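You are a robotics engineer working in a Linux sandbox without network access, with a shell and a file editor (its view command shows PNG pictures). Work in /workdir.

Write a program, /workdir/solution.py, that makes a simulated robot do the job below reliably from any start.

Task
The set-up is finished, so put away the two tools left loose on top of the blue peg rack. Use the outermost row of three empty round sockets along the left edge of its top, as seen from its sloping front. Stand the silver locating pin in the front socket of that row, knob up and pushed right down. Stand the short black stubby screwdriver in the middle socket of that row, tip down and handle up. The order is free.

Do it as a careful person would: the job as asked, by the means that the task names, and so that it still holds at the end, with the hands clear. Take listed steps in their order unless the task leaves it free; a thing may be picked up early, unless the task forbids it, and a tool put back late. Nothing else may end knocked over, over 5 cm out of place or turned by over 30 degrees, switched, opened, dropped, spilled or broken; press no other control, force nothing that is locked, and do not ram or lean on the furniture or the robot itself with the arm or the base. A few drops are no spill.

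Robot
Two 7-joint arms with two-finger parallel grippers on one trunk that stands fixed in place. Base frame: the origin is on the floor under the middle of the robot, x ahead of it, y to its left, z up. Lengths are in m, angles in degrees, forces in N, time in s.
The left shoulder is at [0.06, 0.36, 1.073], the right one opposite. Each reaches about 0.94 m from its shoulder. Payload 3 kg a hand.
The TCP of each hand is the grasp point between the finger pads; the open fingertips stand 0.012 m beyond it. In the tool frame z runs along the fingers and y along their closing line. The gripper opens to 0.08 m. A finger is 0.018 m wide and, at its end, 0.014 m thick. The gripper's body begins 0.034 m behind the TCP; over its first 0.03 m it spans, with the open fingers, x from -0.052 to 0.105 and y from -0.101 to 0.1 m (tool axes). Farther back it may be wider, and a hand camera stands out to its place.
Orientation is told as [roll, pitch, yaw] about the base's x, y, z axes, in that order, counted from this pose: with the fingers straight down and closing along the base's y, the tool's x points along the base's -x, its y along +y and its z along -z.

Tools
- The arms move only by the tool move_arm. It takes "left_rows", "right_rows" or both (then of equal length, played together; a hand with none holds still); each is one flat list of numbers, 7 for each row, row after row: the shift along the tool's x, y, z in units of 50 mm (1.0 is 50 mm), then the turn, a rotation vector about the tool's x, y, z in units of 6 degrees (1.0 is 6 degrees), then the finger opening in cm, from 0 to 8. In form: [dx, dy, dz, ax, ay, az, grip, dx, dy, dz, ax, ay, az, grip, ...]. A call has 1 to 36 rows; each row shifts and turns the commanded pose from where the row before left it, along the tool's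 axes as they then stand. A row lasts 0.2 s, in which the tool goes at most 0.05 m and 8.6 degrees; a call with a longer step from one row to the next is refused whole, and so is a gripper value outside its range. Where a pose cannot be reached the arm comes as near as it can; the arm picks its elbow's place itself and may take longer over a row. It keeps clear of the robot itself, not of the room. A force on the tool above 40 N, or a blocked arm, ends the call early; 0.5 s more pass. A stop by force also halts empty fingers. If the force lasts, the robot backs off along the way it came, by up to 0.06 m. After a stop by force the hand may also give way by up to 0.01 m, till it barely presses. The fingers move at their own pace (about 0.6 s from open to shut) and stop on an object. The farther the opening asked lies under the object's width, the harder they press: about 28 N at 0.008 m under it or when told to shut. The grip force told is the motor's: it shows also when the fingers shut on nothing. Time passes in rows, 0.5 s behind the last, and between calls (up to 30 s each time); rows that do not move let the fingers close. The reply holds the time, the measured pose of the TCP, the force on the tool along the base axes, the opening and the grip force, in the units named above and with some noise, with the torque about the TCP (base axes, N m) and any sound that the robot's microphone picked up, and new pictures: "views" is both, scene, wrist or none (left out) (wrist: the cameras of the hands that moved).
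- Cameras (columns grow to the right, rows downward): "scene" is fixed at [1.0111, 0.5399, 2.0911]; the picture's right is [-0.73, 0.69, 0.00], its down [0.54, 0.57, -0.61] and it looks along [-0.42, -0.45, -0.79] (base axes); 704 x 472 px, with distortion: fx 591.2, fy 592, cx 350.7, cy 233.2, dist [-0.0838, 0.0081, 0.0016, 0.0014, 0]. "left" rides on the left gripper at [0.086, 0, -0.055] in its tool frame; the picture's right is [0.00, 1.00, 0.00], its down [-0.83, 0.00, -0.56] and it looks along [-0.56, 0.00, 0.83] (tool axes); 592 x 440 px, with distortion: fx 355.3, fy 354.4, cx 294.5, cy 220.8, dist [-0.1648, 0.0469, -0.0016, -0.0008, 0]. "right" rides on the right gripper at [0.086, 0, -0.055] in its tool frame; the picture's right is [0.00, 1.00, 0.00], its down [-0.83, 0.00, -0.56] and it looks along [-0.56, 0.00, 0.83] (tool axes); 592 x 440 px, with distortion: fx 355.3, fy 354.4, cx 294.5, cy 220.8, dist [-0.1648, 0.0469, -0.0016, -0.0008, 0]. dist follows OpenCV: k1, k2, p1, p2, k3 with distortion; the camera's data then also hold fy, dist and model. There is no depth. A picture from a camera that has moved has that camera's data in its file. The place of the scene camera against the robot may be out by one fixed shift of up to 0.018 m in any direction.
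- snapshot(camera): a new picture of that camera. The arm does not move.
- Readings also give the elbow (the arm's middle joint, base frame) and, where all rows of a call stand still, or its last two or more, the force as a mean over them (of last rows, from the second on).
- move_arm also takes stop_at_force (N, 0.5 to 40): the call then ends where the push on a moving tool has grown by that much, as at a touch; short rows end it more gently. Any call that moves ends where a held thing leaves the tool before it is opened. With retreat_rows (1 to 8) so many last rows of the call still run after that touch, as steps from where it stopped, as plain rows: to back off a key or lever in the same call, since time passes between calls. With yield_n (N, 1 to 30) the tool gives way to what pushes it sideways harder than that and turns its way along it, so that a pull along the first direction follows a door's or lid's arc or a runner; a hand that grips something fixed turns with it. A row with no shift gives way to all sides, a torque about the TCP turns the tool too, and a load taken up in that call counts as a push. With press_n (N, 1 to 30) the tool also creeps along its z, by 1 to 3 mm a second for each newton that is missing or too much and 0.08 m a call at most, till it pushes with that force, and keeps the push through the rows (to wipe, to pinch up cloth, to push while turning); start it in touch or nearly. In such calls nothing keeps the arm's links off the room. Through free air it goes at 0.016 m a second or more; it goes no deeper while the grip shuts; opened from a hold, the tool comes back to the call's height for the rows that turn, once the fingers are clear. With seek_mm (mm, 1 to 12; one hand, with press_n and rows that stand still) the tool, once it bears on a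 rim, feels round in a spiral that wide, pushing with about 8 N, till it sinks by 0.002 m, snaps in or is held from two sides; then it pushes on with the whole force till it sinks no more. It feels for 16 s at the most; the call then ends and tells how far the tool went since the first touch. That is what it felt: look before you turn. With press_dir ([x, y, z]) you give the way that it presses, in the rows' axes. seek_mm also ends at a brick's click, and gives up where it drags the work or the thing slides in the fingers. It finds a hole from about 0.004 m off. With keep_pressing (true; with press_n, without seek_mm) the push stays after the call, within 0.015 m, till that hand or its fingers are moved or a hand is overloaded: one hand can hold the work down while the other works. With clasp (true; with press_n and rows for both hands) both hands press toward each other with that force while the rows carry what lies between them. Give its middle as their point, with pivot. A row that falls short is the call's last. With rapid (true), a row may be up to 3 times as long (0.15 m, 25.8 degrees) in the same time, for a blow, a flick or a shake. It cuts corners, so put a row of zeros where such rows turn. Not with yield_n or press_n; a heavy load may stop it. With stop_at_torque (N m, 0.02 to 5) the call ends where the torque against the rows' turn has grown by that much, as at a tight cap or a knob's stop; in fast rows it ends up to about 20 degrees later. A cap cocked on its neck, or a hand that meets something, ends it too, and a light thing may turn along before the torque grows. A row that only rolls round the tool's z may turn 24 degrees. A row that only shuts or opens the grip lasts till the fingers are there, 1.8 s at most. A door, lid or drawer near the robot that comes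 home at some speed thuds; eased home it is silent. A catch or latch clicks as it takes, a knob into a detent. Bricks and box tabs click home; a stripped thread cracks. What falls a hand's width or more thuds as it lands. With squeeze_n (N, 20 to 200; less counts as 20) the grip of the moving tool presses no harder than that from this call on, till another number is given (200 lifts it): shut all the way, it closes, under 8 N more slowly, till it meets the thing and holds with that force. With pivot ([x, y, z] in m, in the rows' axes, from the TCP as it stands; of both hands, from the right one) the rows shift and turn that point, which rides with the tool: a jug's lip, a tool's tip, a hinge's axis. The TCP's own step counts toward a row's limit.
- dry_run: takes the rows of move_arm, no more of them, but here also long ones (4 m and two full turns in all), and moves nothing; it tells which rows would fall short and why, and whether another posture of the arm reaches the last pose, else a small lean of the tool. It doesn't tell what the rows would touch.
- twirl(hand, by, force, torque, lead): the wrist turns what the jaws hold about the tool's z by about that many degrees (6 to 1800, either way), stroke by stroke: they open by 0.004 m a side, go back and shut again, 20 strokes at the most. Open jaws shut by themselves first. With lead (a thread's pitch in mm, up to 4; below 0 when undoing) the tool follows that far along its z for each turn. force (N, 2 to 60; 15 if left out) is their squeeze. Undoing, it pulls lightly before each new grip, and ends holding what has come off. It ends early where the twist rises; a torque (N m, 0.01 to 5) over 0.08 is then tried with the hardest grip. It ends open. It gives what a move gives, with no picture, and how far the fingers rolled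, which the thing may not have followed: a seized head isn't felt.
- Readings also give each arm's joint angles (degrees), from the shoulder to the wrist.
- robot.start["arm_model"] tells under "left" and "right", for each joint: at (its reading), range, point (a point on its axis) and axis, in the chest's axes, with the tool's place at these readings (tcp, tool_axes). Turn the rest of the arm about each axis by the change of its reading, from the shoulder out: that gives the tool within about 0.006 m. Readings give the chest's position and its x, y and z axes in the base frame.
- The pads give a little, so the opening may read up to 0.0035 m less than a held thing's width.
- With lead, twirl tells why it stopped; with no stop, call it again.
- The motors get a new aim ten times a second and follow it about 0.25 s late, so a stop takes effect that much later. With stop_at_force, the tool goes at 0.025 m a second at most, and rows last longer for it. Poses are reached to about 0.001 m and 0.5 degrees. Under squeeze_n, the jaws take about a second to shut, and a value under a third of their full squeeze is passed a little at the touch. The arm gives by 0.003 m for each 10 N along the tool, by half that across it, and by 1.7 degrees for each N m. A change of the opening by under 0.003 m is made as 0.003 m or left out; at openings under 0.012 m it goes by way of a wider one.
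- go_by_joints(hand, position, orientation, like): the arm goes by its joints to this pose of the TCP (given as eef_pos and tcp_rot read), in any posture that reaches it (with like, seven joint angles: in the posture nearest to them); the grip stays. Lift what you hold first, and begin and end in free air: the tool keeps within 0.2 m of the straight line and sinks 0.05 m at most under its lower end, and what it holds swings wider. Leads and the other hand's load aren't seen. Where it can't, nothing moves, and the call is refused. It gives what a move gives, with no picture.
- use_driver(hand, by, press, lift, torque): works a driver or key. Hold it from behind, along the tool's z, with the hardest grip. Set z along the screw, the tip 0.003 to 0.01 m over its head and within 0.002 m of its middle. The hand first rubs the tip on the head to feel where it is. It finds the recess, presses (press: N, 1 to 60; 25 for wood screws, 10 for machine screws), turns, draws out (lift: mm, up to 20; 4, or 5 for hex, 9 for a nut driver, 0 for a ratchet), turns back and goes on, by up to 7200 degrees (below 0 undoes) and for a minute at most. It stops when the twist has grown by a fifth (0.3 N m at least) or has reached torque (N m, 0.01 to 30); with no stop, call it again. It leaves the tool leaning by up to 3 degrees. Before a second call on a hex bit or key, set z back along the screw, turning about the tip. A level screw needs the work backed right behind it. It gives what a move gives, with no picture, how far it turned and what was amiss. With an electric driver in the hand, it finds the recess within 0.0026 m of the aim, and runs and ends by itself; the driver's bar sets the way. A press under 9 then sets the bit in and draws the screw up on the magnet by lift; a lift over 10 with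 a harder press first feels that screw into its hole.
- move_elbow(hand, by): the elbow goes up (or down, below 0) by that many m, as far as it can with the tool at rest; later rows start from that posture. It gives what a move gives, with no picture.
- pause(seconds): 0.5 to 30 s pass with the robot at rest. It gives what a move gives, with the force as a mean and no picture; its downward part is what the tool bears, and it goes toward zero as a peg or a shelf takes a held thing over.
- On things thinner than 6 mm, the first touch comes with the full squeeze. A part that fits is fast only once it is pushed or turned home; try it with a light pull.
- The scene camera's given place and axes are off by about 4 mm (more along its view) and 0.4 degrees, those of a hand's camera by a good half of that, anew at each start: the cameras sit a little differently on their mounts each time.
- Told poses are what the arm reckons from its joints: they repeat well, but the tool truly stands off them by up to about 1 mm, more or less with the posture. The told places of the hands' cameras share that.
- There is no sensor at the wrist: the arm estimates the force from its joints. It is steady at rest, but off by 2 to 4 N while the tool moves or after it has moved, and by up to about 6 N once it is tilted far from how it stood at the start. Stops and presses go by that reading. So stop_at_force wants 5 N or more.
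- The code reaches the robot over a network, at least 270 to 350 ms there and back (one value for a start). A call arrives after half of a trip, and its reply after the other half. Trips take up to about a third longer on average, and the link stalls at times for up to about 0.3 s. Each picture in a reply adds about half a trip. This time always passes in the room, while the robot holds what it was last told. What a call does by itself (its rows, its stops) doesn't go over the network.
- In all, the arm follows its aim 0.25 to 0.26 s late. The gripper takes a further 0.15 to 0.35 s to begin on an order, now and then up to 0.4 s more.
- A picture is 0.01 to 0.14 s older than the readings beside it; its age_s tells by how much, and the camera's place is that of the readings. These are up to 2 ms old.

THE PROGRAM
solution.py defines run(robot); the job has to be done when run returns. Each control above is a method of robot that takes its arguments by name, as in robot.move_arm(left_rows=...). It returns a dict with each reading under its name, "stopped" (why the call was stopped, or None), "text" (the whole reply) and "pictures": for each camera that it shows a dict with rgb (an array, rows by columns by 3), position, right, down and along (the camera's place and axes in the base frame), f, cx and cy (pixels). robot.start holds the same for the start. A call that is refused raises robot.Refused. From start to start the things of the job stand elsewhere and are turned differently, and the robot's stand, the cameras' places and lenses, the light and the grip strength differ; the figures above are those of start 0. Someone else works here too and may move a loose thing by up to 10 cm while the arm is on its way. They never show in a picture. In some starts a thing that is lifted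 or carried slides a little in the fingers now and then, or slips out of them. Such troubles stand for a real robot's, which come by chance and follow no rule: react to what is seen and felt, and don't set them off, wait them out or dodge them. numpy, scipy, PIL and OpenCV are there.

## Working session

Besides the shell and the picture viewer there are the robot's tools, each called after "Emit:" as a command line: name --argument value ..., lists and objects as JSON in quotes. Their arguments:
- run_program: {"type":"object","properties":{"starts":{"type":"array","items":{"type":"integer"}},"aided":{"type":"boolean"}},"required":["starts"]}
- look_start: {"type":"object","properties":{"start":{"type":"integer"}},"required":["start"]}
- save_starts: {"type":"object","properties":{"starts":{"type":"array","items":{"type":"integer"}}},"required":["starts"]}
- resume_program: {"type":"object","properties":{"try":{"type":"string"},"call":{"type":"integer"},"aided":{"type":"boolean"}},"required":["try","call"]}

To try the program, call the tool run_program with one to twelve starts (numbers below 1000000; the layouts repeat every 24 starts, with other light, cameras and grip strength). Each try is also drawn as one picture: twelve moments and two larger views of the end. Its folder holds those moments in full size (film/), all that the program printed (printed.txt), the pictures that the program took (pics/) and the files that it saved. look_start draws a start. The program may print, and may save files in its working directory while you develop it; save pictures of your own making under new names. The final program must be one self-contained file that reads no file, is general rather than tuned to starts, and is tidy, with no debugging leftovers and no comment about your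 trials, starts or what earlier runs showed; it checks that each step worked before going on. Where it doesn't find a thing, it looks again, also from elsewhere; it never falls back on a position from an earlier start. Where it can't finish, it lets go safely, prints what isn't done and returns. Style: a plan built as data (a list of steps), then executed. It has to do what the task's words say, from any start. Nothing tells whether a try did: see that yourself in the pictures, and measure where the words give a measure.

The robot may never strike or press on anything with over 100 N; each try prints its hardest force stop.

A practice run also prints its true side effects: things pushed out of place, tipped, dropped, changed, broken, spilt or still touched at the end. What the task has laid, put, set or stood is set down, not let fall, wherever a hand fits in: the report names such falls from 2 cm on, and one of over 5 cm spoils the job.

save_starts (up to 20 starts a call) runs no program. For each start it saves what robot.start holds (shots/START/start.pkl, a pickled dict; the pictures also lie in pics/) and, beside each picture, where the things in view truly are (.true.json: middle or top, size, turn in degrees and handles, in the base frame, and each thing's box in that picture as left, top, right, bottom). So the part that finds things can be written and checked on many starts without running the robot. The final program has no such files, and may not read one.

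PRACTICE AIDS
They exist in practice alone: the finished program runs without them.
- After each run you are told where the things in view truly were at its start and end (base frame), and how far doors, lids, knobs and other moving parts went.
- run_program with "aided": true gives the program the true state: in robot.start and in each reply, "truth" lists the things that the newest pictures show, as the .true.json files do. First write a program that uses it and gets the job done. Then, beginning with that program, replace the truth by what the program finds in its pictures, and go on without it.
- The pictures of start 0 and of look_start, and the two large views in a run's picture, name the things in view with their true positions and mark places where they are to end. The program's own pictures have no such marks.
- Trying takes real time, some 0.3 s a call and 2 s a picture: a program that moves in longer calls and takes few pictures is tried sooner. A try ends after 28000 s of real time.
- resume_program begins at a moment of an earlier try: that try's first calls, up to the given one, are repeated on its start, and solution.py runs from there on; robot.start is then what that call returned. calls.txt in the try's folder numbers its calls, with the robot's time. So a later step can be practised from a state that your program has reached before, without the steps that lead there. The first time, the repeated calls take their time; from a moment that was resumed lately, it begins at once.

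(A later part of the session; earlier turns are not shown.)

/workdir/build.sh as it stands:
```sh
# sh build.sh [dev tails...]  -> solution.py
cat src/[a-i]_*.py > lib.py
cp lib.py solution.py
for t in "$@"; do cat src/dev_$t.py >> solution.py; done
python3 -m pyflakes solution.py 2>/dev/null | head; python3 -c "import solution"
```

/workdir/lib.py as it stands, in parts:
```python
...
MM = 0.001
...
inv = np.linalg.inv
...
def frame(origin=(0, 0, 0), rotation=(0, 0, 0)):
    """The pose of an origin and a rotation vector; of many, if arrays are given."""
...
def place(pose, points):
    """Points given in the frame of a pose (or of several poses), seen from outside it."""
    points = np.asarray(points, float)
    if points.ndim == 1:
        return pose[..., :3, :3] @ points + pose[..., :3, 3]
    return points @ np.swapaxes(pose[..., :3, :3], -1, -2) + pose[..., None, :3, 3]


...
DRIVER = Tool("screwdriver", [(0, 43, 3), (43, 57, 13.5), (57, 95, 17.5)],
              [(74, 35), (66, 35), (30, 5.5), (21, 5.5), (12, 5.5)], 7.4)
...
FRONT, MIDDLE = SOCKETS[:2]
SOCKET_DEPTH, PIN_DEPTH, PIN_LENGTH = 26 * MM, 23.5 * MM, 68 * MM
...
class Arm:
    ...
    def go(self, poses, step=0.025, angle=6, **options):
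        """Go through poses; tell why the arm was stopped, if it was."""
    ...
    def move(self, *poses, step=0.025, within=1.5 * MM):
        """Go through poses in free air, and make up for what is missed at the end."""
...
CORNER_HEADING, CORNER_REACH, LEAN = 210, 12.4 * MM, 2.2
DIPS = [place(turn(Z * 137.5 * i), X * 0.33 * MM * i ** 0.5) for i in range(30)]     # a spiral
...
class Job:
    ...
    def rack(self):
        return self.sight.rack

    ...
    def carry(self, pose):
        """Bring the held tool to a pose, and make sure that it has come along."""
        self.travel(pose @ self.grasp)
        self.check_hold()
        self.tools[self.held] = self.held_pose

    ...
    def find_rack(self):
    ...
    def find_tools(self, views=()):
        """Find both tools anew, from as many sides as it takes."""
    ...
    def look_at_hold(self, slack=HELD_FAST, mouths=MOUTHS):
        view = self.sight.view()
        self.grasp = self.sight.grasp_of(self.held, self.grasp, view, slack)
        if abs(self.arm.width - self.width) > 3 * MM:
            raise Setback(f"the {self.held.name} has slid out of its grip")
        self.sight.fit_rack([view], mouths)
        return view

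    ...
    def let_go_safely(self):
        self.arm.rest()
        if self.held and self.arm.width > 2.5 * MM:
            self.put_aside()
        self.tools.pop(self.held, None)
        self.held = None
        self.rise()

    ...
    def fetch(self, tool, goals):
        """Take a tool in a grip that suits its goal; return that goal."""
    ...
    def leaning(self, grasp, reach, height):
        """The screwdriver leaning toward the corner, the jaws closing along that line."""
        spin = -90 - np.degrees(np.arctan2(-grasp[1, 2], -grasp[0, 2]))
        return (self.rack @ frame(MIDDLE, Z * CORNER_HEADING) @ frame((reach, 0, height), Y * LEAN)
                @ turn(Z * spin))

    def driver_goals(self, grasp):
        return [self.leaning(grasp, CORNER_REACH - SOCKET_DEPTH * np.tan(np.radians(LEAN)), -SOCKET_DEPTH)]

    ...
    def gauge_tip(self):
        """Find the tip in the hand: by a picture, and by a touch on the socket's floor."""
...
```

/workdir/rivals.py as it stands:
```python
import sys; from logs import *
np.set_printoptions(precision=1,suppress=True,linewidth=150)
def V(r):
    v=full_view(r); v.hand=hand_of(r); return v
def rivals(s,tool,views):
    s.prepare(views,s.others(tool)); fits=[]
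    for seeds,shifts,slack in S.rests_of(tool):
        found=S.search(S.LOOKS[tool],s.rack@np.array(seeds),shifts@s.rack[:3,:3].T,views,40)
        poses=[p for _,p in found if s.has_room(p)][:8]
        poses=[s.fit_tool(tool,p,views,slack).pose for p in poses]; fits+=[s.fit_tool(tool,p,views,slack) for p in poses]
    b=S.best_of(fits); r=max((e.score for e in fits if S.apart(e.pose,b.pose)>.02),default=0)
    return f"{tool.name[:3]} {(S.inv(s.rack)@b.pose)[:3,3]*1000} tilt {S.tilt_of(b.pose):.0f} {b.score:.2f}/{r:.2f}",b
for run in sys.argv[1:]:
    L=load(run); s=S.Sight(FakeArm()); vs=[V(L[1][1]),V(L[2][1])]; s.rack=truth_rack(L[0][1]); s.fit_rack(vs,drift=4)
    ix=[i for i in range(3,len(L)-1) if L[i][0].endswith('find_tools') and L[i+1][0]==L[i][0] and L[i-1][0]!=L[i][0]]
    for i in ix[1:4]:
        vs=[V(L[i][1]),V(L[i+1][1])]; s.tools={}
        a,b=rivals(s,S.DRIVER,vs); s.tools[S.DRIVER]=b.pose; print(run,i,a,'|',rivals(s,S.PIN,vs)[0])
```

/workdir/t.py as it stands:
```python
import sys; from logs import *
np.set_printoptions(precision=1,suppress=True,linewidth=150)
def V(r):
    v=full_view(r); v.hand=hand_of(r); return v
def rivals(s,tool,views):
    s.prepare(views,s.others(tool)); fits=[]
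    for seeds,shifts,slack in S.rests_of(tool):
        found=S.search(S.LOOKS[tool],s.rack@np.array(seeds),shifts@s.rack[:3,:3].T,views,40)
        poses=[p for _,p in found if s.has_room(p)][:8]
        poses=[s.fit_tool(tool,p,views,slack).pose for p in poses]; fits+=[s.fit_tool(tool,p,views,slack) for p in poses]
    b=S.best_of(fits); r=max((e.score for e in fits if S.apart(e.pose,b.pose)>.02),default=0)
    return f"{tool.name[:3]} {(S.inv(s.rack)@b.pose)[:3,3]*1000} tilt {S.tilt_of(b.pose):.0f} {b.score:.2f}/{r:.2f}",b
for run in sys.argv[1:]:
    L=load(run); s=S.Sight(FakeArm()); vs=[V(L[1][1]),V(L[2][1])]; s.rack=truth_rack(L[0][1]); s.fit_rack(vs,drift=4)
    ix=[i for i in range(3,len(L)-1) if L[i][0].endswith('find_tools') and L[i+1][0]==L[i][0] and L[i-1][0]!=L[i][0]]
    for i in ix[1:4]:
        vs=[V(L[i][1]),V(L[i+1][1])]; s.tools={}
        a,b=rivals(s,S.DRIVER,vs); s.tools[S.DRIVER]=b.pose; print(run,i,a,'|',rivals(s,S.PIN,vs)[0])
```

Emit:
run_program --starts '[26,19,3,0]' --aided true

```text
start 26: the program ran to its end; ended at 198 s after 94 calls; force stops 0; side effects: none; picture: runs/037_start26/film.png
truly, at the start (base frame, m): aluminium locating pin middle [0.725, 0.228, 1.084], turned -7.0 degrees; front end socket top [0.701, 0.2, 1.024], turned -90.0 degrees; stubby screwdriver middle [0.854, 0.193, 1.066], turned -158.0 degrees; centre end socket top [0.801, 0.2, 1.024], turned -90.0 degrees; black tube clamp screw middle [0.574, -0.095, 1.334], turned to 0.0 degrees (shut -360.0, open 4860.0); black tube clamp screw middle [0.559, -0.016, 1.33], turned to 0.0 degrees (shut -540.0, open 4680.0); black tube clamp screw middle [0.567, -0.205, 1.331], turned to 0.0 degrees (shut -630.0, open 4590.0); black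 tube clamp head middle [0.578, -0.098, 1.197], turned to -0.0 degrees (shut -169.0, open 171.0); black tube clamp head middle [0.567, -0.023, 1.194], turned to -0.0 degrees (shut -166.0, open 174.0); black tube clamp screw middle [0.568, -0.292, 1.329], turned to 0.0 degrees (shut -810.0, open 4410.0); black tube clamp head middle [0.572, -0.204, 1.196], turned to 0.0 degrees (shut -170.0, open 170.0); black tube clamp pad middle [0.58, -0.099, 1.158], slid to 0.0 (shut -0.005, open 0.054); black tube clamp pad middle [0.57, -0.025, 1.154], slid to 0.0 (shut -0.007, open 0.053); black tube clamp pad middle [0.574, -0.204, 1.155], slid to 0.0 (shut -0.008, open 0.052); black tube clamp head middle [0.572, -0.297, 1.196], turned to -0.0 degrees (shut -168.0, open 172.0); black tube clamp pad middle [0.574, -0.299, 1.153], slid to 0.0 (shut -0.01, open 0.05)
truly, at the end (base frame, m): aluminium locating pin middle [0.701, 0.2, 1.06], turned -8.0 degrees; front end socket top [0.701, 0.2, 1.024], turned -90.0 degrees; stubby screwdriver middle [0.787, 0.197, 1.072], turned 99.0 degrees; centre end socket top [0.801, 0.2, 1.024], turned -90.0 degrees; locking bolt head middle [0.701, 0.1, 1.097], turned to -0.0 degrees (shut 0.0, open 360.0); black tube clamp screw middle [0.574, -0.095, 1.334], turned to 0.0 degrees (shut -360.0, open 4860.0); black tube clamp screw middle [0.559, -0.016, 1.33], turned to 0.0 degrees (shut -540.0, open 4680.0); locking bolt head middle [0.801, 0.1, 1.097], turned to -0.0 degrees (shut 0.0, open 360.0); black tube clamp screw middle [0.567, -0.205, 1.331], turned to 0.0 degrees (shut -630.0, open 4590.0); locking bolt middle [0.701, 0.1, 1.051], turned -60.0 degrees; black tube clamp arm middle [0.694, -0.001, 1.201], slid to 0.0 (shut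 -0.083, open 0.087); black tube clamp middle [0.696, -0.001, 1.124], turned -80.0 degrees; locking bolt middle [0.801, 0.1, 1.051], turned -60.0 degrees; black tube clamp head middle [0.578, -0.098, 1.197], turned to -0.0 degrees (shut -169.0, open 171.0); black tube clamp head middle [0.83, -0.009, 1.2], turned to -0.0 degrees (shut -168.0, open 172.0); black tube clamp head middle [0.567, -0.023, 1.194], turned to -0.0 degrees (shut -166.0, open 174.0)
truly, parts that move: black tube clamp screw turns from -360 (shut) to 4860 (open) degrees: 0 at the start, 0 to 0 on the way, 0 at the end; black tube clamp screw turns from -540 (shut) to 4680 (open) degrees: 0 at the start, 0 to 0 on the way, 0 at the end; black tube clamp screw turns from -630 (shut) to 4590 (open) degrees: 0 at the start, 0 to 0 on the way, 0 at the end; black tube clamp head turns from -169 (shut) to 171 (open) degrees: -0 at the start, -0 to -0 on the way, -0 at the end; black tube clamp head turns from -166 (shut) to 174 (open) degrees: -0 at the start, -0 to -0 on the way, -0 at the end; black tube clamp screw turns from -810 (shut) to 4410 (open) degrees: 0 at the start, 0 to 0 on the way, 0 at the end; black tube clamp head turns from -170 (shut) to 170 (open) degrees: 0 at the start, 0 to 0 on the way, 0 at the end; black tube clamp pad slides from -5 (shut) to 54 (open) mm: 0 at the start, 0 to 0 on the way, 0 at the end
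Done: the pin and the screwdriver stand in their sockets.

start 19: the program ran to its end; ended at 384 s after 188 calls; force stops 0; side effects: none; picture: runs/037_start19/film.png
truly, at the start (base frame, m): aluminium locating pin middle [0.686, 0.128, 1.084], turned -110.0 degrees; front end socket top [0.651, 0.1, 1.024], turned -90.0 degrees; stubby screwdriver middle [0.706, 0.061, 1.066], turned -8.0 degrees; centre end socket top [0.751, 0.1, 1.024], turned -90.0 degrees; black tube clamp screw middle [0.509, -0.116, 1.33], turned to 0.0 degrees (shut -540.0, open 4680.0); black tube clamp screw middle [0.524, -0.195, 1.334], turned to 0.0 degrees (shut -360.0, open 4860.0); black tube clamp screw middle [0.517, -0.305, 1.331], turned to 0.0 degrees (shut -630.0, open 4590.0); black tube clamp head middle [0.517, -0.123, 1.194], turned to -0.0 degrees (shut -166.0, open 174.0); black tube clamp head middle [0.528, -0.198, 1.197], turned to -0.0 degrees (shut -169.0, open 171.0); black tube clamp pad middle [0.53, -0.199, 1.158], slid to 0.0 (shut -0.005, open 0.054); black tube clamp pad middle [0.52, -0.125, 1.154], slid to 0.0 (shut -0.007, open 0.053); black tube clamp head middle [0.522, -0.304, 1.196], turned to 0.0 degrees (shut -170.0, open 170.0); black tube clamp screw middle [0.518, -0.391, 1.329], turned to 0.0 degrees (shut -810.0, open 4410.0); black tube clamp arm middle [0.644, -0.101, 1.201], slid to 0.0 (shut -0.083, open 0.087); black tube clamp arm middle [0.657, -0.2, 1.201], slid to 0.0 (shut -0.073, open 0.097); black tube clamp pad middle [0.524, -0.304, 1.155], slid to 0.0 (shut -0.008, open 0.052)
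truly, at the end (base frame, m): aluminium locating pin middle [0.651, 0.1, 1.06], turned -110.0 degrees; front end socket top [0.651, 0.1, 1.024], turned -90.0 degrees; stubby screwdriver middle [0.737, 0.097, 1.072], turned 65.0 degrees; centre end socket top [0.751, 0.1, 1.024], turned -90.0 degrees; black tube clamp screw middle [0.509, -0.116, 1.33], turned to 0.0 degrees (shut -540.0, open 4680.0); black tube clamp screw middle [0.524, -0.195, 1.334], turned to 0.0 degrees (shut -360.0, open 4860.0); black tube clamp screw middle [0.517, -0.305, 1.331], turned to 0.0 degrees (shut -630.0, open 4590.0); locking bolt head middle [0.651, 0.0, 1.097], turned to -0.0 degrees (shut 0.0, open 360.0); black tube clamp head middle [0.517, -0.123, 1.194], turned to -0.0 degrees (shut -166.0, open 174.0); locking bolt head middle [0.751, 0.0, 1.097], turned to -0.0 degrees (shut 0.0, open 360.0); black tube clamp head middle [0.528, -0.198, 1.197], turned to -0.0 degrees (shut -169.0, open 171.0); black tube clamp arm middle [0.644, -0.101, 1.201], slid to 0.0 (shut -0.083, open 0.087); locking bolt middle [0.651, 0.0, 1.051], turned -60.0 degrees; black tube clamp middle [0.646, -0.101, 1.124], turned -80.0 degrees; locking bolt middle [0.751, 0.0, 1.051], turned -60.0 degrees; black tube clamp pad middle [0.53, -0.199, 1.158], slid to 0.0 (shut -0.005, open 0.054)
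truly, parts that move: black tube clamp screw turns from -540 (shut) to 4680 (open) degrees: 0 at the start, 0 to 0 on the way, 0 at the end; black tube clamp screw turns from -360 (shut) to 4860 (open) degrees: 0 at the start, 0 to 0 on the way, 0 at the end; black tube clamp screw turns from -630 (shut) to 4590 (open) degrees: 0 at the start, 0 to 0 on the way, 0 at the end; black tube clamp head turns from -166 (shut) to 174 (open) degrees: -0 at the start, -0 to -0 on the way, -0 at the end; black tube clamp head turns from -169 (shut) to 171 (open) degrees: -0 at the start, -0 to -0 on the way, -0 at the end; black tube clamp pad slides from -5 (shut) to 54 (open) mm: 0 at the start, 0 to 0 on the way, 0 at the end; black tube clamp pad slides from -7 (shut) to 53 (open) mm: 0 at the start, 0 to 0 on the way, 0 at the end; black tube clamp head turns from -170 (shut) to 170 (open) degrees: 0 at the start, 0 to 0 on the way, 0 at the end
Setback on the way to the screwdriver stood in the middle socket: stopped in row 7 (left hand): the held thing left the tool; the commanded pose is now the measured one
Done: the pin and the screwdriver stand in their sockets.

start 3: the program ran to its end; ended at 216 s after 96 calls; force stops 0; side effects: none; picture: runs/037_start3/film.png
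truly, at the start (base frame, m): aluminium locating pin middle [0.853, 0.182, 1.084], turned -124.0 degrees; front end socket top [0.701, 0.15, 1.024], turned -90.0 degrees; stubby screwdriver middle [0.767, 0.166, 1.066], turned -77.0 degrees; centre end socket top [0.801, 0.15, 1.024], turned -90.0 degrees; black tube clamp screw middle [0.559, -0.066, 1.33], turned to 0.0 degrees (shut -540.0, open 4680.0); black tube clamp screw middle [0.574, -0.145, 1.334], turned to 0.0 degrees (shut -360.0, open 4860.0); black tube clamp head middle [0.567, -0.073, 1.194], turned to -0.0 degrees (shut -166.0, open 174.0); black tube clamp head middle [0.578, -0.148, 1.197], turned to -0.0 degrees (shut -169.0, open 171.0); black tube clamp screw middle [0.567, -0.255, 1.331], turned to 0.0 degrees (shut -630.0, open 4590.0); black tube clamp pad middle [0.57, -0.075, 1.154], slid to 0.0 (shut -0.007, open 0.053); black tube clamp pad middle [0.58, -0.149, 1.158], slid to 0.0 (shut -0.005, open 0.054); black tube clamp head middle [0.572, -0.254, 1.196], turned to 0.0 degrees (shut -170.0, open 170.0); black tube clamp arm middle [0.694, -0.051, 1.201], slid to 0.0 (shut -0.083, open 0.087); black tube clamp pad middle [0.574, -0.254, 1.155], slid to 0.0 (shut -0.008, open 0.052); black tube clamp arm middle [0.707, -0.15, 1.201], slid to 0.0 (shut -0.073, open 0.097); black tube clamp screw middle [0.568, -0.341, 1.329], turned to 0.0 degrees (shut -810.0, open 4410.0)
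truly, at the end (base frame, m): aluminium locating pin middle [0.701, 0.15, 1.06], turned -63.0 degrees; front end socket top [0.701, 0.15, 1.024], turned -90.0 degrees; stubby screwdriver middle [0.787, 0.144, 1.072], turned 97.0 degrees; centre end socket top [0.801, 0.15, 1.024], turned -90.0 degrees; black tube clamp screw middle [0.559, -0.066, 1.33], turned to 0.0 degrees (shut -540.0, open 4680.0); black tube clamp screw middle [0.574, -0.145, 1.334], turned to 0.0 degrees (shut -360.0, open 4860.0); black tube clamp head middle [0.567, -0.073, 1.194], turned to -0.0 degrees (shut -166.0, open 174.0); locking bolt head middle [0.701, 0.05, 1.097], turned to -0.0 degrees (shut 0.0, open 360.0); black tube clamp head middle [0.578, -0.148, 1.197], turned to -0.0 degrees (shut -169.0, open 171.0); locking bolt head middle [0.801, 0.05, 1.097], turned to -0.0 degrees (shut 0.0, open 360.0); black tube clamp screw middle [0.567, -0.255, 1.331], turned to 0.0 degrees (shut -630.0, open 4590.0); black tube clamp pad middle [0.57, -0.075, 1.154], slid to 0.0 (shut -0.007, open 0.053); locking bolt middle [0.701, 0.05, 1.051], turned -60.0 degrees; black tube clamp arm middle [0.694, -0.051, 1.201], slid to 0.0 (shut -0.083, open 0.087); black tube clamp pad middle [0.58, -0.149, 1.158], slid to 0.0 (shut -0.005, open 0.054); black tube clamp middle [0.696, -0.051, 1.124], turned -80.0 degrees
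truly, parts that move: black tube clamp screw turns from -540 (shut) to 4680 (open) degrees: 0 at the start, 0 to 0 on the way, 0 at the end; black tube clamp screw turns from -360 (shut) to 4860 (open) degrees: 0 at the start, 0 to 0 on the way, 0 at the end; black tube clamp head turns from -166 (shut) to 174 (open) degrees: -0 at the start, -0 to -0 on the way, -0 at the end; black tube clamp head turns from -169 (shut) to 171 (open) degrees: -0 at the start, -0 to -0 on the way, -0 at the end; black tube clamp screw turns from -630 (shut) to 4590 (open) degrees: 0 at the start, 0 to 0 on the way, 0 at the end; black tube clamp pad slides from -7 (shut) to 53 (open) mm: 0 at the start, 0 to 0 on the way, 0 at the end; black tube clamp pad slides from -5 (shut) to 54 (open) mm: 0 at the start, 0 to 0 on the way, 0 at the end; black tube clamp head turns from -170 (shut) to 170 (open) degrees: 0 at the start, 0 to 0 on the way, 0 at the end
Done: the pin and the screwdriver stand in their sockets.

start 0: the program ran to its end; ended at 235 s after 112 calls; force stops 0; side effects: none; picture: runs/037_start0/film.png
truly, at the start (base frame, m): aluminium locating pin middle [0.764, 0.046, 1.084], turned -17.0 degrees; front end socket top [0.601, 0.15, 1.024], turned -90.0 degrees; stubby screwdriver middle [0.74, 0.105, 1.066], turned 0.0 degrees; centre end socket top [0.701, 0.15, 1.024], turned -90.0 degrees; black tube clamp screw middle [0.459, -0.066, 1.33], turned to 0.0 degrees (shut -540.0, open 4680.0); black tube clamp screw middle [0.474, -0.145, 1.334], turned to 0.0 degrees (shut -360.0, open 4860.0); black tube clamp screw middle [0.467, -0.255, 1.331], turned to 0.0 degrees (shut -630.0, open 4590.0); black tube clamp head middle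 [0.467, -0.073, 1.194], turned to -0.0 degrees (shut -166.0, open 174.0); black tube clamp head middle [0.478, -0.148, 1.197], turned to -0.0 degrees (shut -169.0, open 171.0); black tube clamp pad middle [0.47, -0.075, 1.154], slid to 0.0 (shut -0.007, open 0.053); black tube clamp pad middle [0.48, -0.149, 1.158], slid to 0.0 (shut -0.005, open 0.054); black tube clamp head middle [0.472, -0.254, 1.196], turned to 0.0 degrees (shut -170.0, open 170.0); black tube clamp screw middle [0.468, -0.341, 1.329], turned to 0.0 degrees (shut -810.0, open 4410.0); black tube clamp arm middle [0.594, -0.051, 1.201], slid to 0.0 (shut -0.083, open 0.087); black tube clamp arm middle [0.607, -0.15, 1.201], slid to 0.0 (shut -0.073, open 0.097); black tube clamp pad middle [0.474, -0.254, 1.155], slid to 0.0 (shut -0.008, open 0.052)
truly, at the end (base frame, m): aluminium locating pin middle [0.601, 0.15, 1.06], turned -17.0 degrees; front end socket top [0.601, 0.15, 1.024], turned -90.0 degrees; stubby screwdriver middle [0.686, 0.147, 1.072], turned 83.0 degrees; centre end socket top [0.701, 0.15, 1.024], turned -90.0 degrees; black tube clamp screw middle [0.459, -0.066, 1.33], turned to 0.0 degrees (shut -540.0, open 4680.0); black tube clamp screw middle [0.474, -0.145, 1.334], turned to 0.0 degrees (shut -360.0, open 4860.0); locking bolt head middle [0.601, 0.05, 1.097], turned to -0.0 degrees (shut 0.0, open 360.0); black tube clamp screw middle [0.467, -0.255, 1.331], turned to 0.0 degrees (shut -630.0, open 4590.0); locking bolt head middle [0.701, 0.05, 1.097], turned to -0.0 degrees (shut 0.0, open 360.0); black tube clamp arm middle [0.594, -0.051, 1.201], slid to 0.0 (shut -0.083, open 0.087); black tube clamp head middle [0.467, -0.073, 1.194], turned to -0.0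 degrees (shut -166.0, open 174.0); black tube clamp head middle [0.478, -0.148, 1.197], turned to -0.0 degrees (shut -169.0, open 171.0); locking bolt middle [0.601, 0.05, 1.051], turned -60.0 degrees; black tube clamp middle [0.596, -0.051, 1.124], turned -80.0 degrees; locking bolt middle [0.701, 0.05, 1.051], turned -60.0 degrees; black tube clamp pad middle [0.47, -0.075, 1.154], slid to 0.0 (shut -0.007, open 0.053)
truly, parts that move: black tube clamp screw turns from -540 (shut) to 4680 (open) degrees: 0 at the start, 0 to 0 on the way, 0 at the end; black tube clamp screw turns from -360 (shut) to 4860 (open) degrees: 0 at the start, 0 to 0 on the way, 0 at the end; black tube clamp screw turns from -630 (shut) to 4590 (open) degrees: 0 at the start, 0 to 0 on the way, 0 at the end; black tube clamp head turns from -166 (shut) to 174 (open) degrees: -0 at the start, -0 to -0 on the way, -0 at the end; black tube clamp head turns from -169 (shut) to 171 (open) degrees: -0 at the start, -0 to -0 on the way, -0 at the end; black tube clamp pad slides from -7 (shut) to 53 (open) mm: 0 at the start, 0 to 0 on the way, 0 at the end; black tube clamp pad slides from -5 (shut) to 54 (open) mm: 0 at the start, 0 to 0 on the way, 0 at the end; black tube clamp head turns from -170 (shut) to 170 (open) degrees: 0 at the start, 0 to 0 on the way, 0 at the end
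Done: the pin and the screwdriver stand in their sockets.
```

```bash
cd /workdir
for s in 19 26 3 0; do echo "== $s"; grep -vE "look_at_hold|__init__|find_rack" runs/037_start$s/trace.txt | cut -c1-135; done
```

```text
== 19
[4 p2] find_tools scr [101.9 -46.4   6.7] tilt 82.6 to 172 | pin [34.9 28.2 -0. ] tilt 0.1 to 307 scr2:0.41 pin2:0.35
[4 p2] choose 0.0 True [  0.   0. -53.] hold 42 
[11 p3] take w 0.0316 score 0.4
[16 p5] enter_socket [ 0.4  0.1 -4.2] tilt 0.1 to 198
[21 p6] insert_pin [ -0.2   0.9 -24.4] tilt 1.3 to 319 0.36
[28 p7] push_pin True felt 23.1 [ -0.2   0.4 -23.3] tilt 0.5 to 339 0.24
[28 p7] choose 9.1 False [-15.   1.  -7.] hold 67 [206.2  69.2   6.5] tilt 82.6 to 220
[35 p8] take w 0.0339 score 0.37
Setback on the way to the screwdriver stood in the middle socket: stopped in row 7 (left hand): the held thing left the tool; the comma
[43 p10] find_tools pin [ -0.5  -0.3 -23.4] tilt 0.3 to 13 | scr [144.8  -7.2   6.4] tilt 82.8 to 193 scr2:0.45 pin2:0.32
[43 p10] choose 3.1 True [   2.  -35. -163.] hold 75 
[50 p11] take w 0.0336 score 0.35
[57 p14] correct_range 0.7 [ 96.1  -4.6 -26. ] tilt 2.1 to 201
[57 p14] gauge_tip [49.7 -0.4 57.2] pitch 48.4 roll 1.0 slid/kept 0.29/0.27
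[70 p14] lean_into_corner T[ 10.8   0.3 -26.1] rim[12.   0.2] lean[ 2.6 -0.4] F[10.6 -2.8  5.2]
[82 p17] find_tools pin [ -0.4  -0.7 -23.3] tilt 0.3 to 33 | scr [92.2  8.6  6.1] tilt 82.5 to 277 scr2:0.4? pin2:0.29 scr3:0.41
[82 p17] choose 12.0 False [  1.  -5. -62.] hold 13 [ 57.3 -50.3   6.5] tilt 82.6 to 80
[89 p18] take w 0.0055 score 0.32
[100 p21] find_tools pin [ -0.2  -0.2 -23.6] tilt 0.2 to 328 | scr [ 61.4 -49.4   6.4] tilt 82.6 to 100 scr2:0.41 pin2:0.31
[100 p21] relay [ 61.4 -49.4   6.4] tilt 82.6 to 100
[100 p21] choose 9.8 False [ -1.  -0. -80.] hold 22 [ 57.3 -50.3   6.5] tilt 82.6 to 80
[107 p22] take w 0.0055 score 0.34
[112 p23] relay [ 58.3 -50.7   3.2] tilt 81.8 to 81
[112 p23] choose 0.4 True [-33.   5.  81.] hold 75 
[119 p24] take w 0.0354 score 0.37
[126 p27] correct_range 0.2 [ 95.9  -3.  -26. ] tilt 2.1 to 213
[126 p27] gauge_tip [54.5 -0.7 50.9] pitch 49.9 roll 1.6 slid/kept 0.3/0.29
[144 p27] lean_into_corner T[ 11.8  -0.4 -25.9] rim[13.2 -0.6] lean[ 3.2 -0.4] F[ 8.9 -1.1  5.5]
[154 p29] find_tools pin [ -0.4  -0.3 -23.1] tilt 0.3 to 56 | scr [ 89.9  -6.2 -25.9] tilt 4.8 to 191 scr2:0.51 pin2:0.26
Done: the pin and the screwdriver stand in their sockets.
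== 26
[4 p2] find_tools scr [109.  -23.9   7.1] tilt 83.0 to 22 | pin [23.8 28.3  0.2] tilt 0.7 to 271 scr2:0.43 pin2:0.39
[4 p2] choose 0.0 True [  1.   0. -90.] hold 42 
[11 p3] take w 0.0316 score 0.37
[16 p5] correct_range -0.5 [ 0.5  1.  -0.5] tilt 0.1 to 304
[18 p5] enter_socket [-0.1 -0.1 -3.9] tilt 0.1 to 244
[23 p6] insert_pin [  0.4   1.1 -24.7] tilt 2.3 to 247 0.26
[31 p7] push_pin True felt 23.6 [  0.7   1.  -24.4] tilt 1.7 to 240 0.31
[31 p7] choose 9.6 False [   5.  -13. -158.] hold 22 [ 57.3 -50.3   6.5] tilt 82.6 to 80
[38 p8] take w 0.0056 score 0.36
[43 p9] relay [ 57.8 -51.8   3.3] tilt 81.9 to 80
[43 p9] choose 1.3 True [-33.   6.  80.] hold 75 
[50 p10] take w 0.0356 score 0.4
[57 p13] correct_range 0.4 [ 96.6  -3.1 -26. ] tilt 2.6 to 209
[57 p13] gauge_tip [52.3  1.5 52. ] pitch 49.5 roll -0.5 slid/kept 0.31/0.29
[69 p13] lean_into_corner T[ 10.7   0.2 -25.9] rim[12. -0.] lean[ 2.9 -0.4] F[ 6.  -1.5  5.4]
[79 p15] find_tools scr [ 90.1  -4.4 -25.3] tilt 2.7 to 197 | pin [ -0.2   1.3 -23.3] tilt 0.6 to 266 scr2:0.53 pin2:0.4
Done: the pin and the screwdriver stand in their sockets.
== 3
[4 p2] find_tools scr [ 75.8 -30.2   6.6] tilt 82.8 to 102 | pin [151.7  32.1   0.3] tilt 0.3 to 130 scr2:0.47 pin2:0.49
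[4 p2] choose 1.2 True [ -6. -23. -15.] hold 42 
[11 p3] take w 0.0318 score 0.47
[16 p5] correct_range -0.2 [-0.6  0.6 -0.2] tilt 0.2 to 305
[18 p5] correct_range -0.5 [-0.6 -0.9 -0.5] tilt 0.1 to 293
[20 p5] correct_range 0.0 [ 0.1 -0.3  0. ] tilt 0.1 to 216
[22 p5] correct_range 0.1 [0.9 0.6 0.1] tilt 0.2 to 78
[24 p5] correct_range 0.0 [-0.9  0.3  0. ] tilt 0.3 to 222
[26 p5] correct_range 0.1 [ 0.7 -0.1  0.1] tilt 0.2 to 78
[28 p5] correct_range 0.0 [0.1 0.8 0. ] tilt 0.2 to 52
[30 p5] enter_socket [-0.5 -0.8 -2.8] tilt 0.2 to 220
[35 p6] insert_pin [  0.6  -0.7 -23.9] tilt 1.6 to 198 0.28
[42 p7] push_pin True felt 23.2 [ -0.3  -0.9 -22.8] tilt 0.2 to 203 0.49
[42 p7] choose 1.6 True [-40.  -9. 102.] hold 74 
[49 p8] take w 0.0353 score 0.39
[56 p11] correct_range 0.3 [ 96.9  -3.1 -26. ] tilt 2.4 to 203
[56 p11] gauge_tip [48.2 -0.1 57.3] pitch 42.4 roll 0.3 slid/kept 0.31/0.3
[74 p11] lean_into_corner T[ 10.7   0.1 -26.3] rim[12.1 -0. ] lean[ 3.1 -0.2] F[7.5 0.  2.6]
[84 p13] find_tools scr [ 90.4  -3.9 -25.3] tilt 6.3 to 252 | pin [ -0.    0.3 -22.7] tilt 0.3 to 322 scr2:0.53 pin2:0.24
Done: the pin and the screwdriver stand in their sockets.
== 0
[4 p2] find_tools scr [186.2 -46.2   7. ] tilt 82.7 to 179 | pin [ 162.7 -103.3    0.6] tilt 0.2 to 249 scr2:0.39 pin2:0.44
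[4 p2] choose 2.0 True [-19. -15. -53.] hold 60 
[11 p3] take w 0.0327 score 0.41
[16 p5] correct_range 0.5 [ 0.4 -0.6  0.5] tilt 0.3 to 48
[18 p5] correct_range 0.3 [ 0.9 -0.4  0.3] tilt 0.4 to 178
[20 p5] correct_range 0.1 [ 0.3 -0.9  0.1] tilt 0.1 to 159
[22 p5] correct_range -0.3 [ 0.3  0.3 -0.3] tilt 0.5 to 326
[24 p5] enter_socket [-0.  -0.2 -2.5] tilt 0.1 to 159
[28 p6] insert_pin [  0.1   0.3 -10.3] tilt 0.5 to 279 0.42
[35 p7] push_pin True felt 23.6 [ -1.    0.9 -24.8] tilt 2.1 to 318 0.28
[35 p7] choose 4.6 False [ -1. -16.  -1.] hold 22 [219.   47.1   6.5] tilt 82.6 to 200
[42 p8] take w 0.0053 score 0.31
[47 p9] relay [219.3  46.7   4.1] tilt 82.4 to 199
[47 p9] choose 0.0 True [  12.  -32. -161.] hold 75 
[54 p10] take w 0.0353 score 0.34
[62 p13] correct_range 0.2 [ 96.3  -3.  -26. ] tilt 2.3 to 202
[62 p13] gauge_tip [53.1 -1.2 51.8] pitch 49.0 roll 1.5 slid/kept 0.27/0.26
[87 p13] lean_into_corner T[ 11.4  -0.2 -25.9] rim[13.  -0.5] lean[ 3.6 -0.6] F[12.4  2.8 11.1]
[97 p15] find_tools scr [ 89.5  -5.4 -25.3] tilt 4.2 to 192 | pin [ -0.2   0.2 -23.5] tilt 0.3 to 316 scr2:0.49 pin2:0.38
Done: the pin and the screwdriver stand in their sockets.
```

View /workdir/runs/037_start19/film.png

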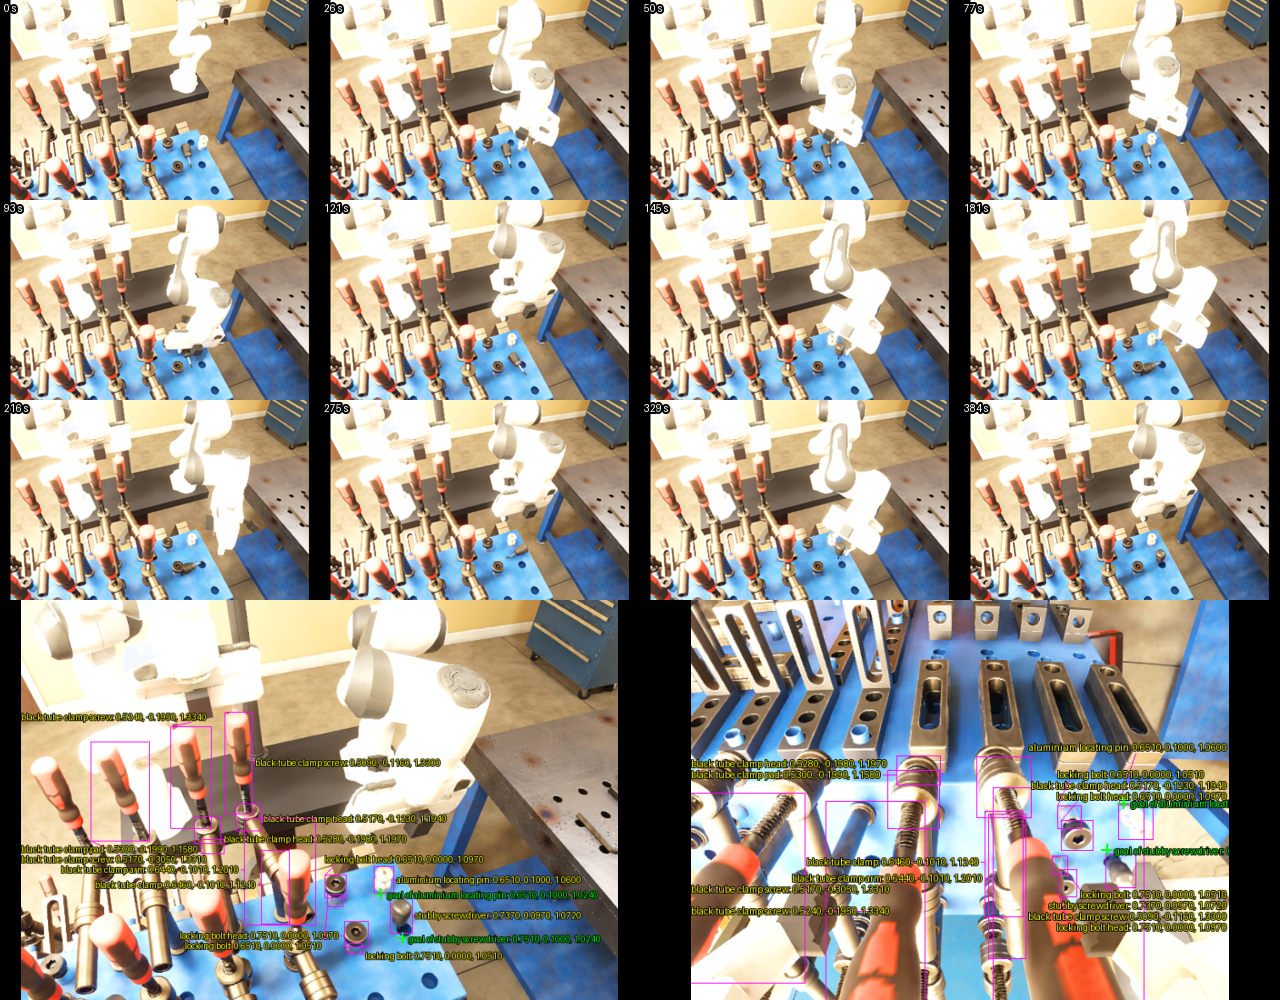

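```bash
cd /workdir
cat > src/dev_wall.py <<'E'


# ---- dev V probe
def main(robot):
    job=Job(robot); job.find_rack(); arm=job.arm
    for _ in range(4):
        try:
            job.fetch(DRIVER,job.driver_goals); job.carry(job.leaning(job.grasp,0.022,0.015)); job.look_at_hold(); job.gauge_tip(); break
        except Setback as s: print('SETBACK',s); job.let_go_safely(); job.find_tools()
    B=job.rack@frame(MIDDLE,Z*CORNER_HEADING); toward,side=B[:3,0],B[:3,1]; out=[]
    for e in (0,1.5,-1,.7,2.5,-2,1,.3,2,-.5,3.2,-2.7):
        goal=frame(side*e*MM+Z*1.5*MM)@job.driver_goals(job.grasp)[0]
        arm.move(frame(-toward*7*MM)@goal@job.grasp,frame(-toward*3*MM)@goal@job.grasp,step=2*MM); free=arm.force
        for _ in range(20):
            m=(goal-job.held_pose)[:3,3]; a=m@toward
            if (free-arm.force)@toward>6.5: break
            arm.go([frame(toward*.5*MM+(m-toward*a)/2)@arm.pose])
        p=place(inv(B)@job.held_pose,Z*.0245)*1000; F=(arm.force-free)@B[:3,:3]
        out.append((round(p[1],1),round(p[0],1),round(F[1]/-F[0],1)))
    print(' '.join(f"{a}:{b}({c})" for a,b,c in sorted(out)))
    arm.move(job.leaning(job.grasp,5*MM,4*MM-SOCKET_DEPTH)@job.grasp,job.leaning(job.grasp,5*MM,.015)@job.grasp,job.leaning(job.grasp,.022,.015)@job.grasp,step=.01)
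    job.look_at_hold(); job.gauge_tip()
E
sh build.sh log wall
```

```text
(no output)
```

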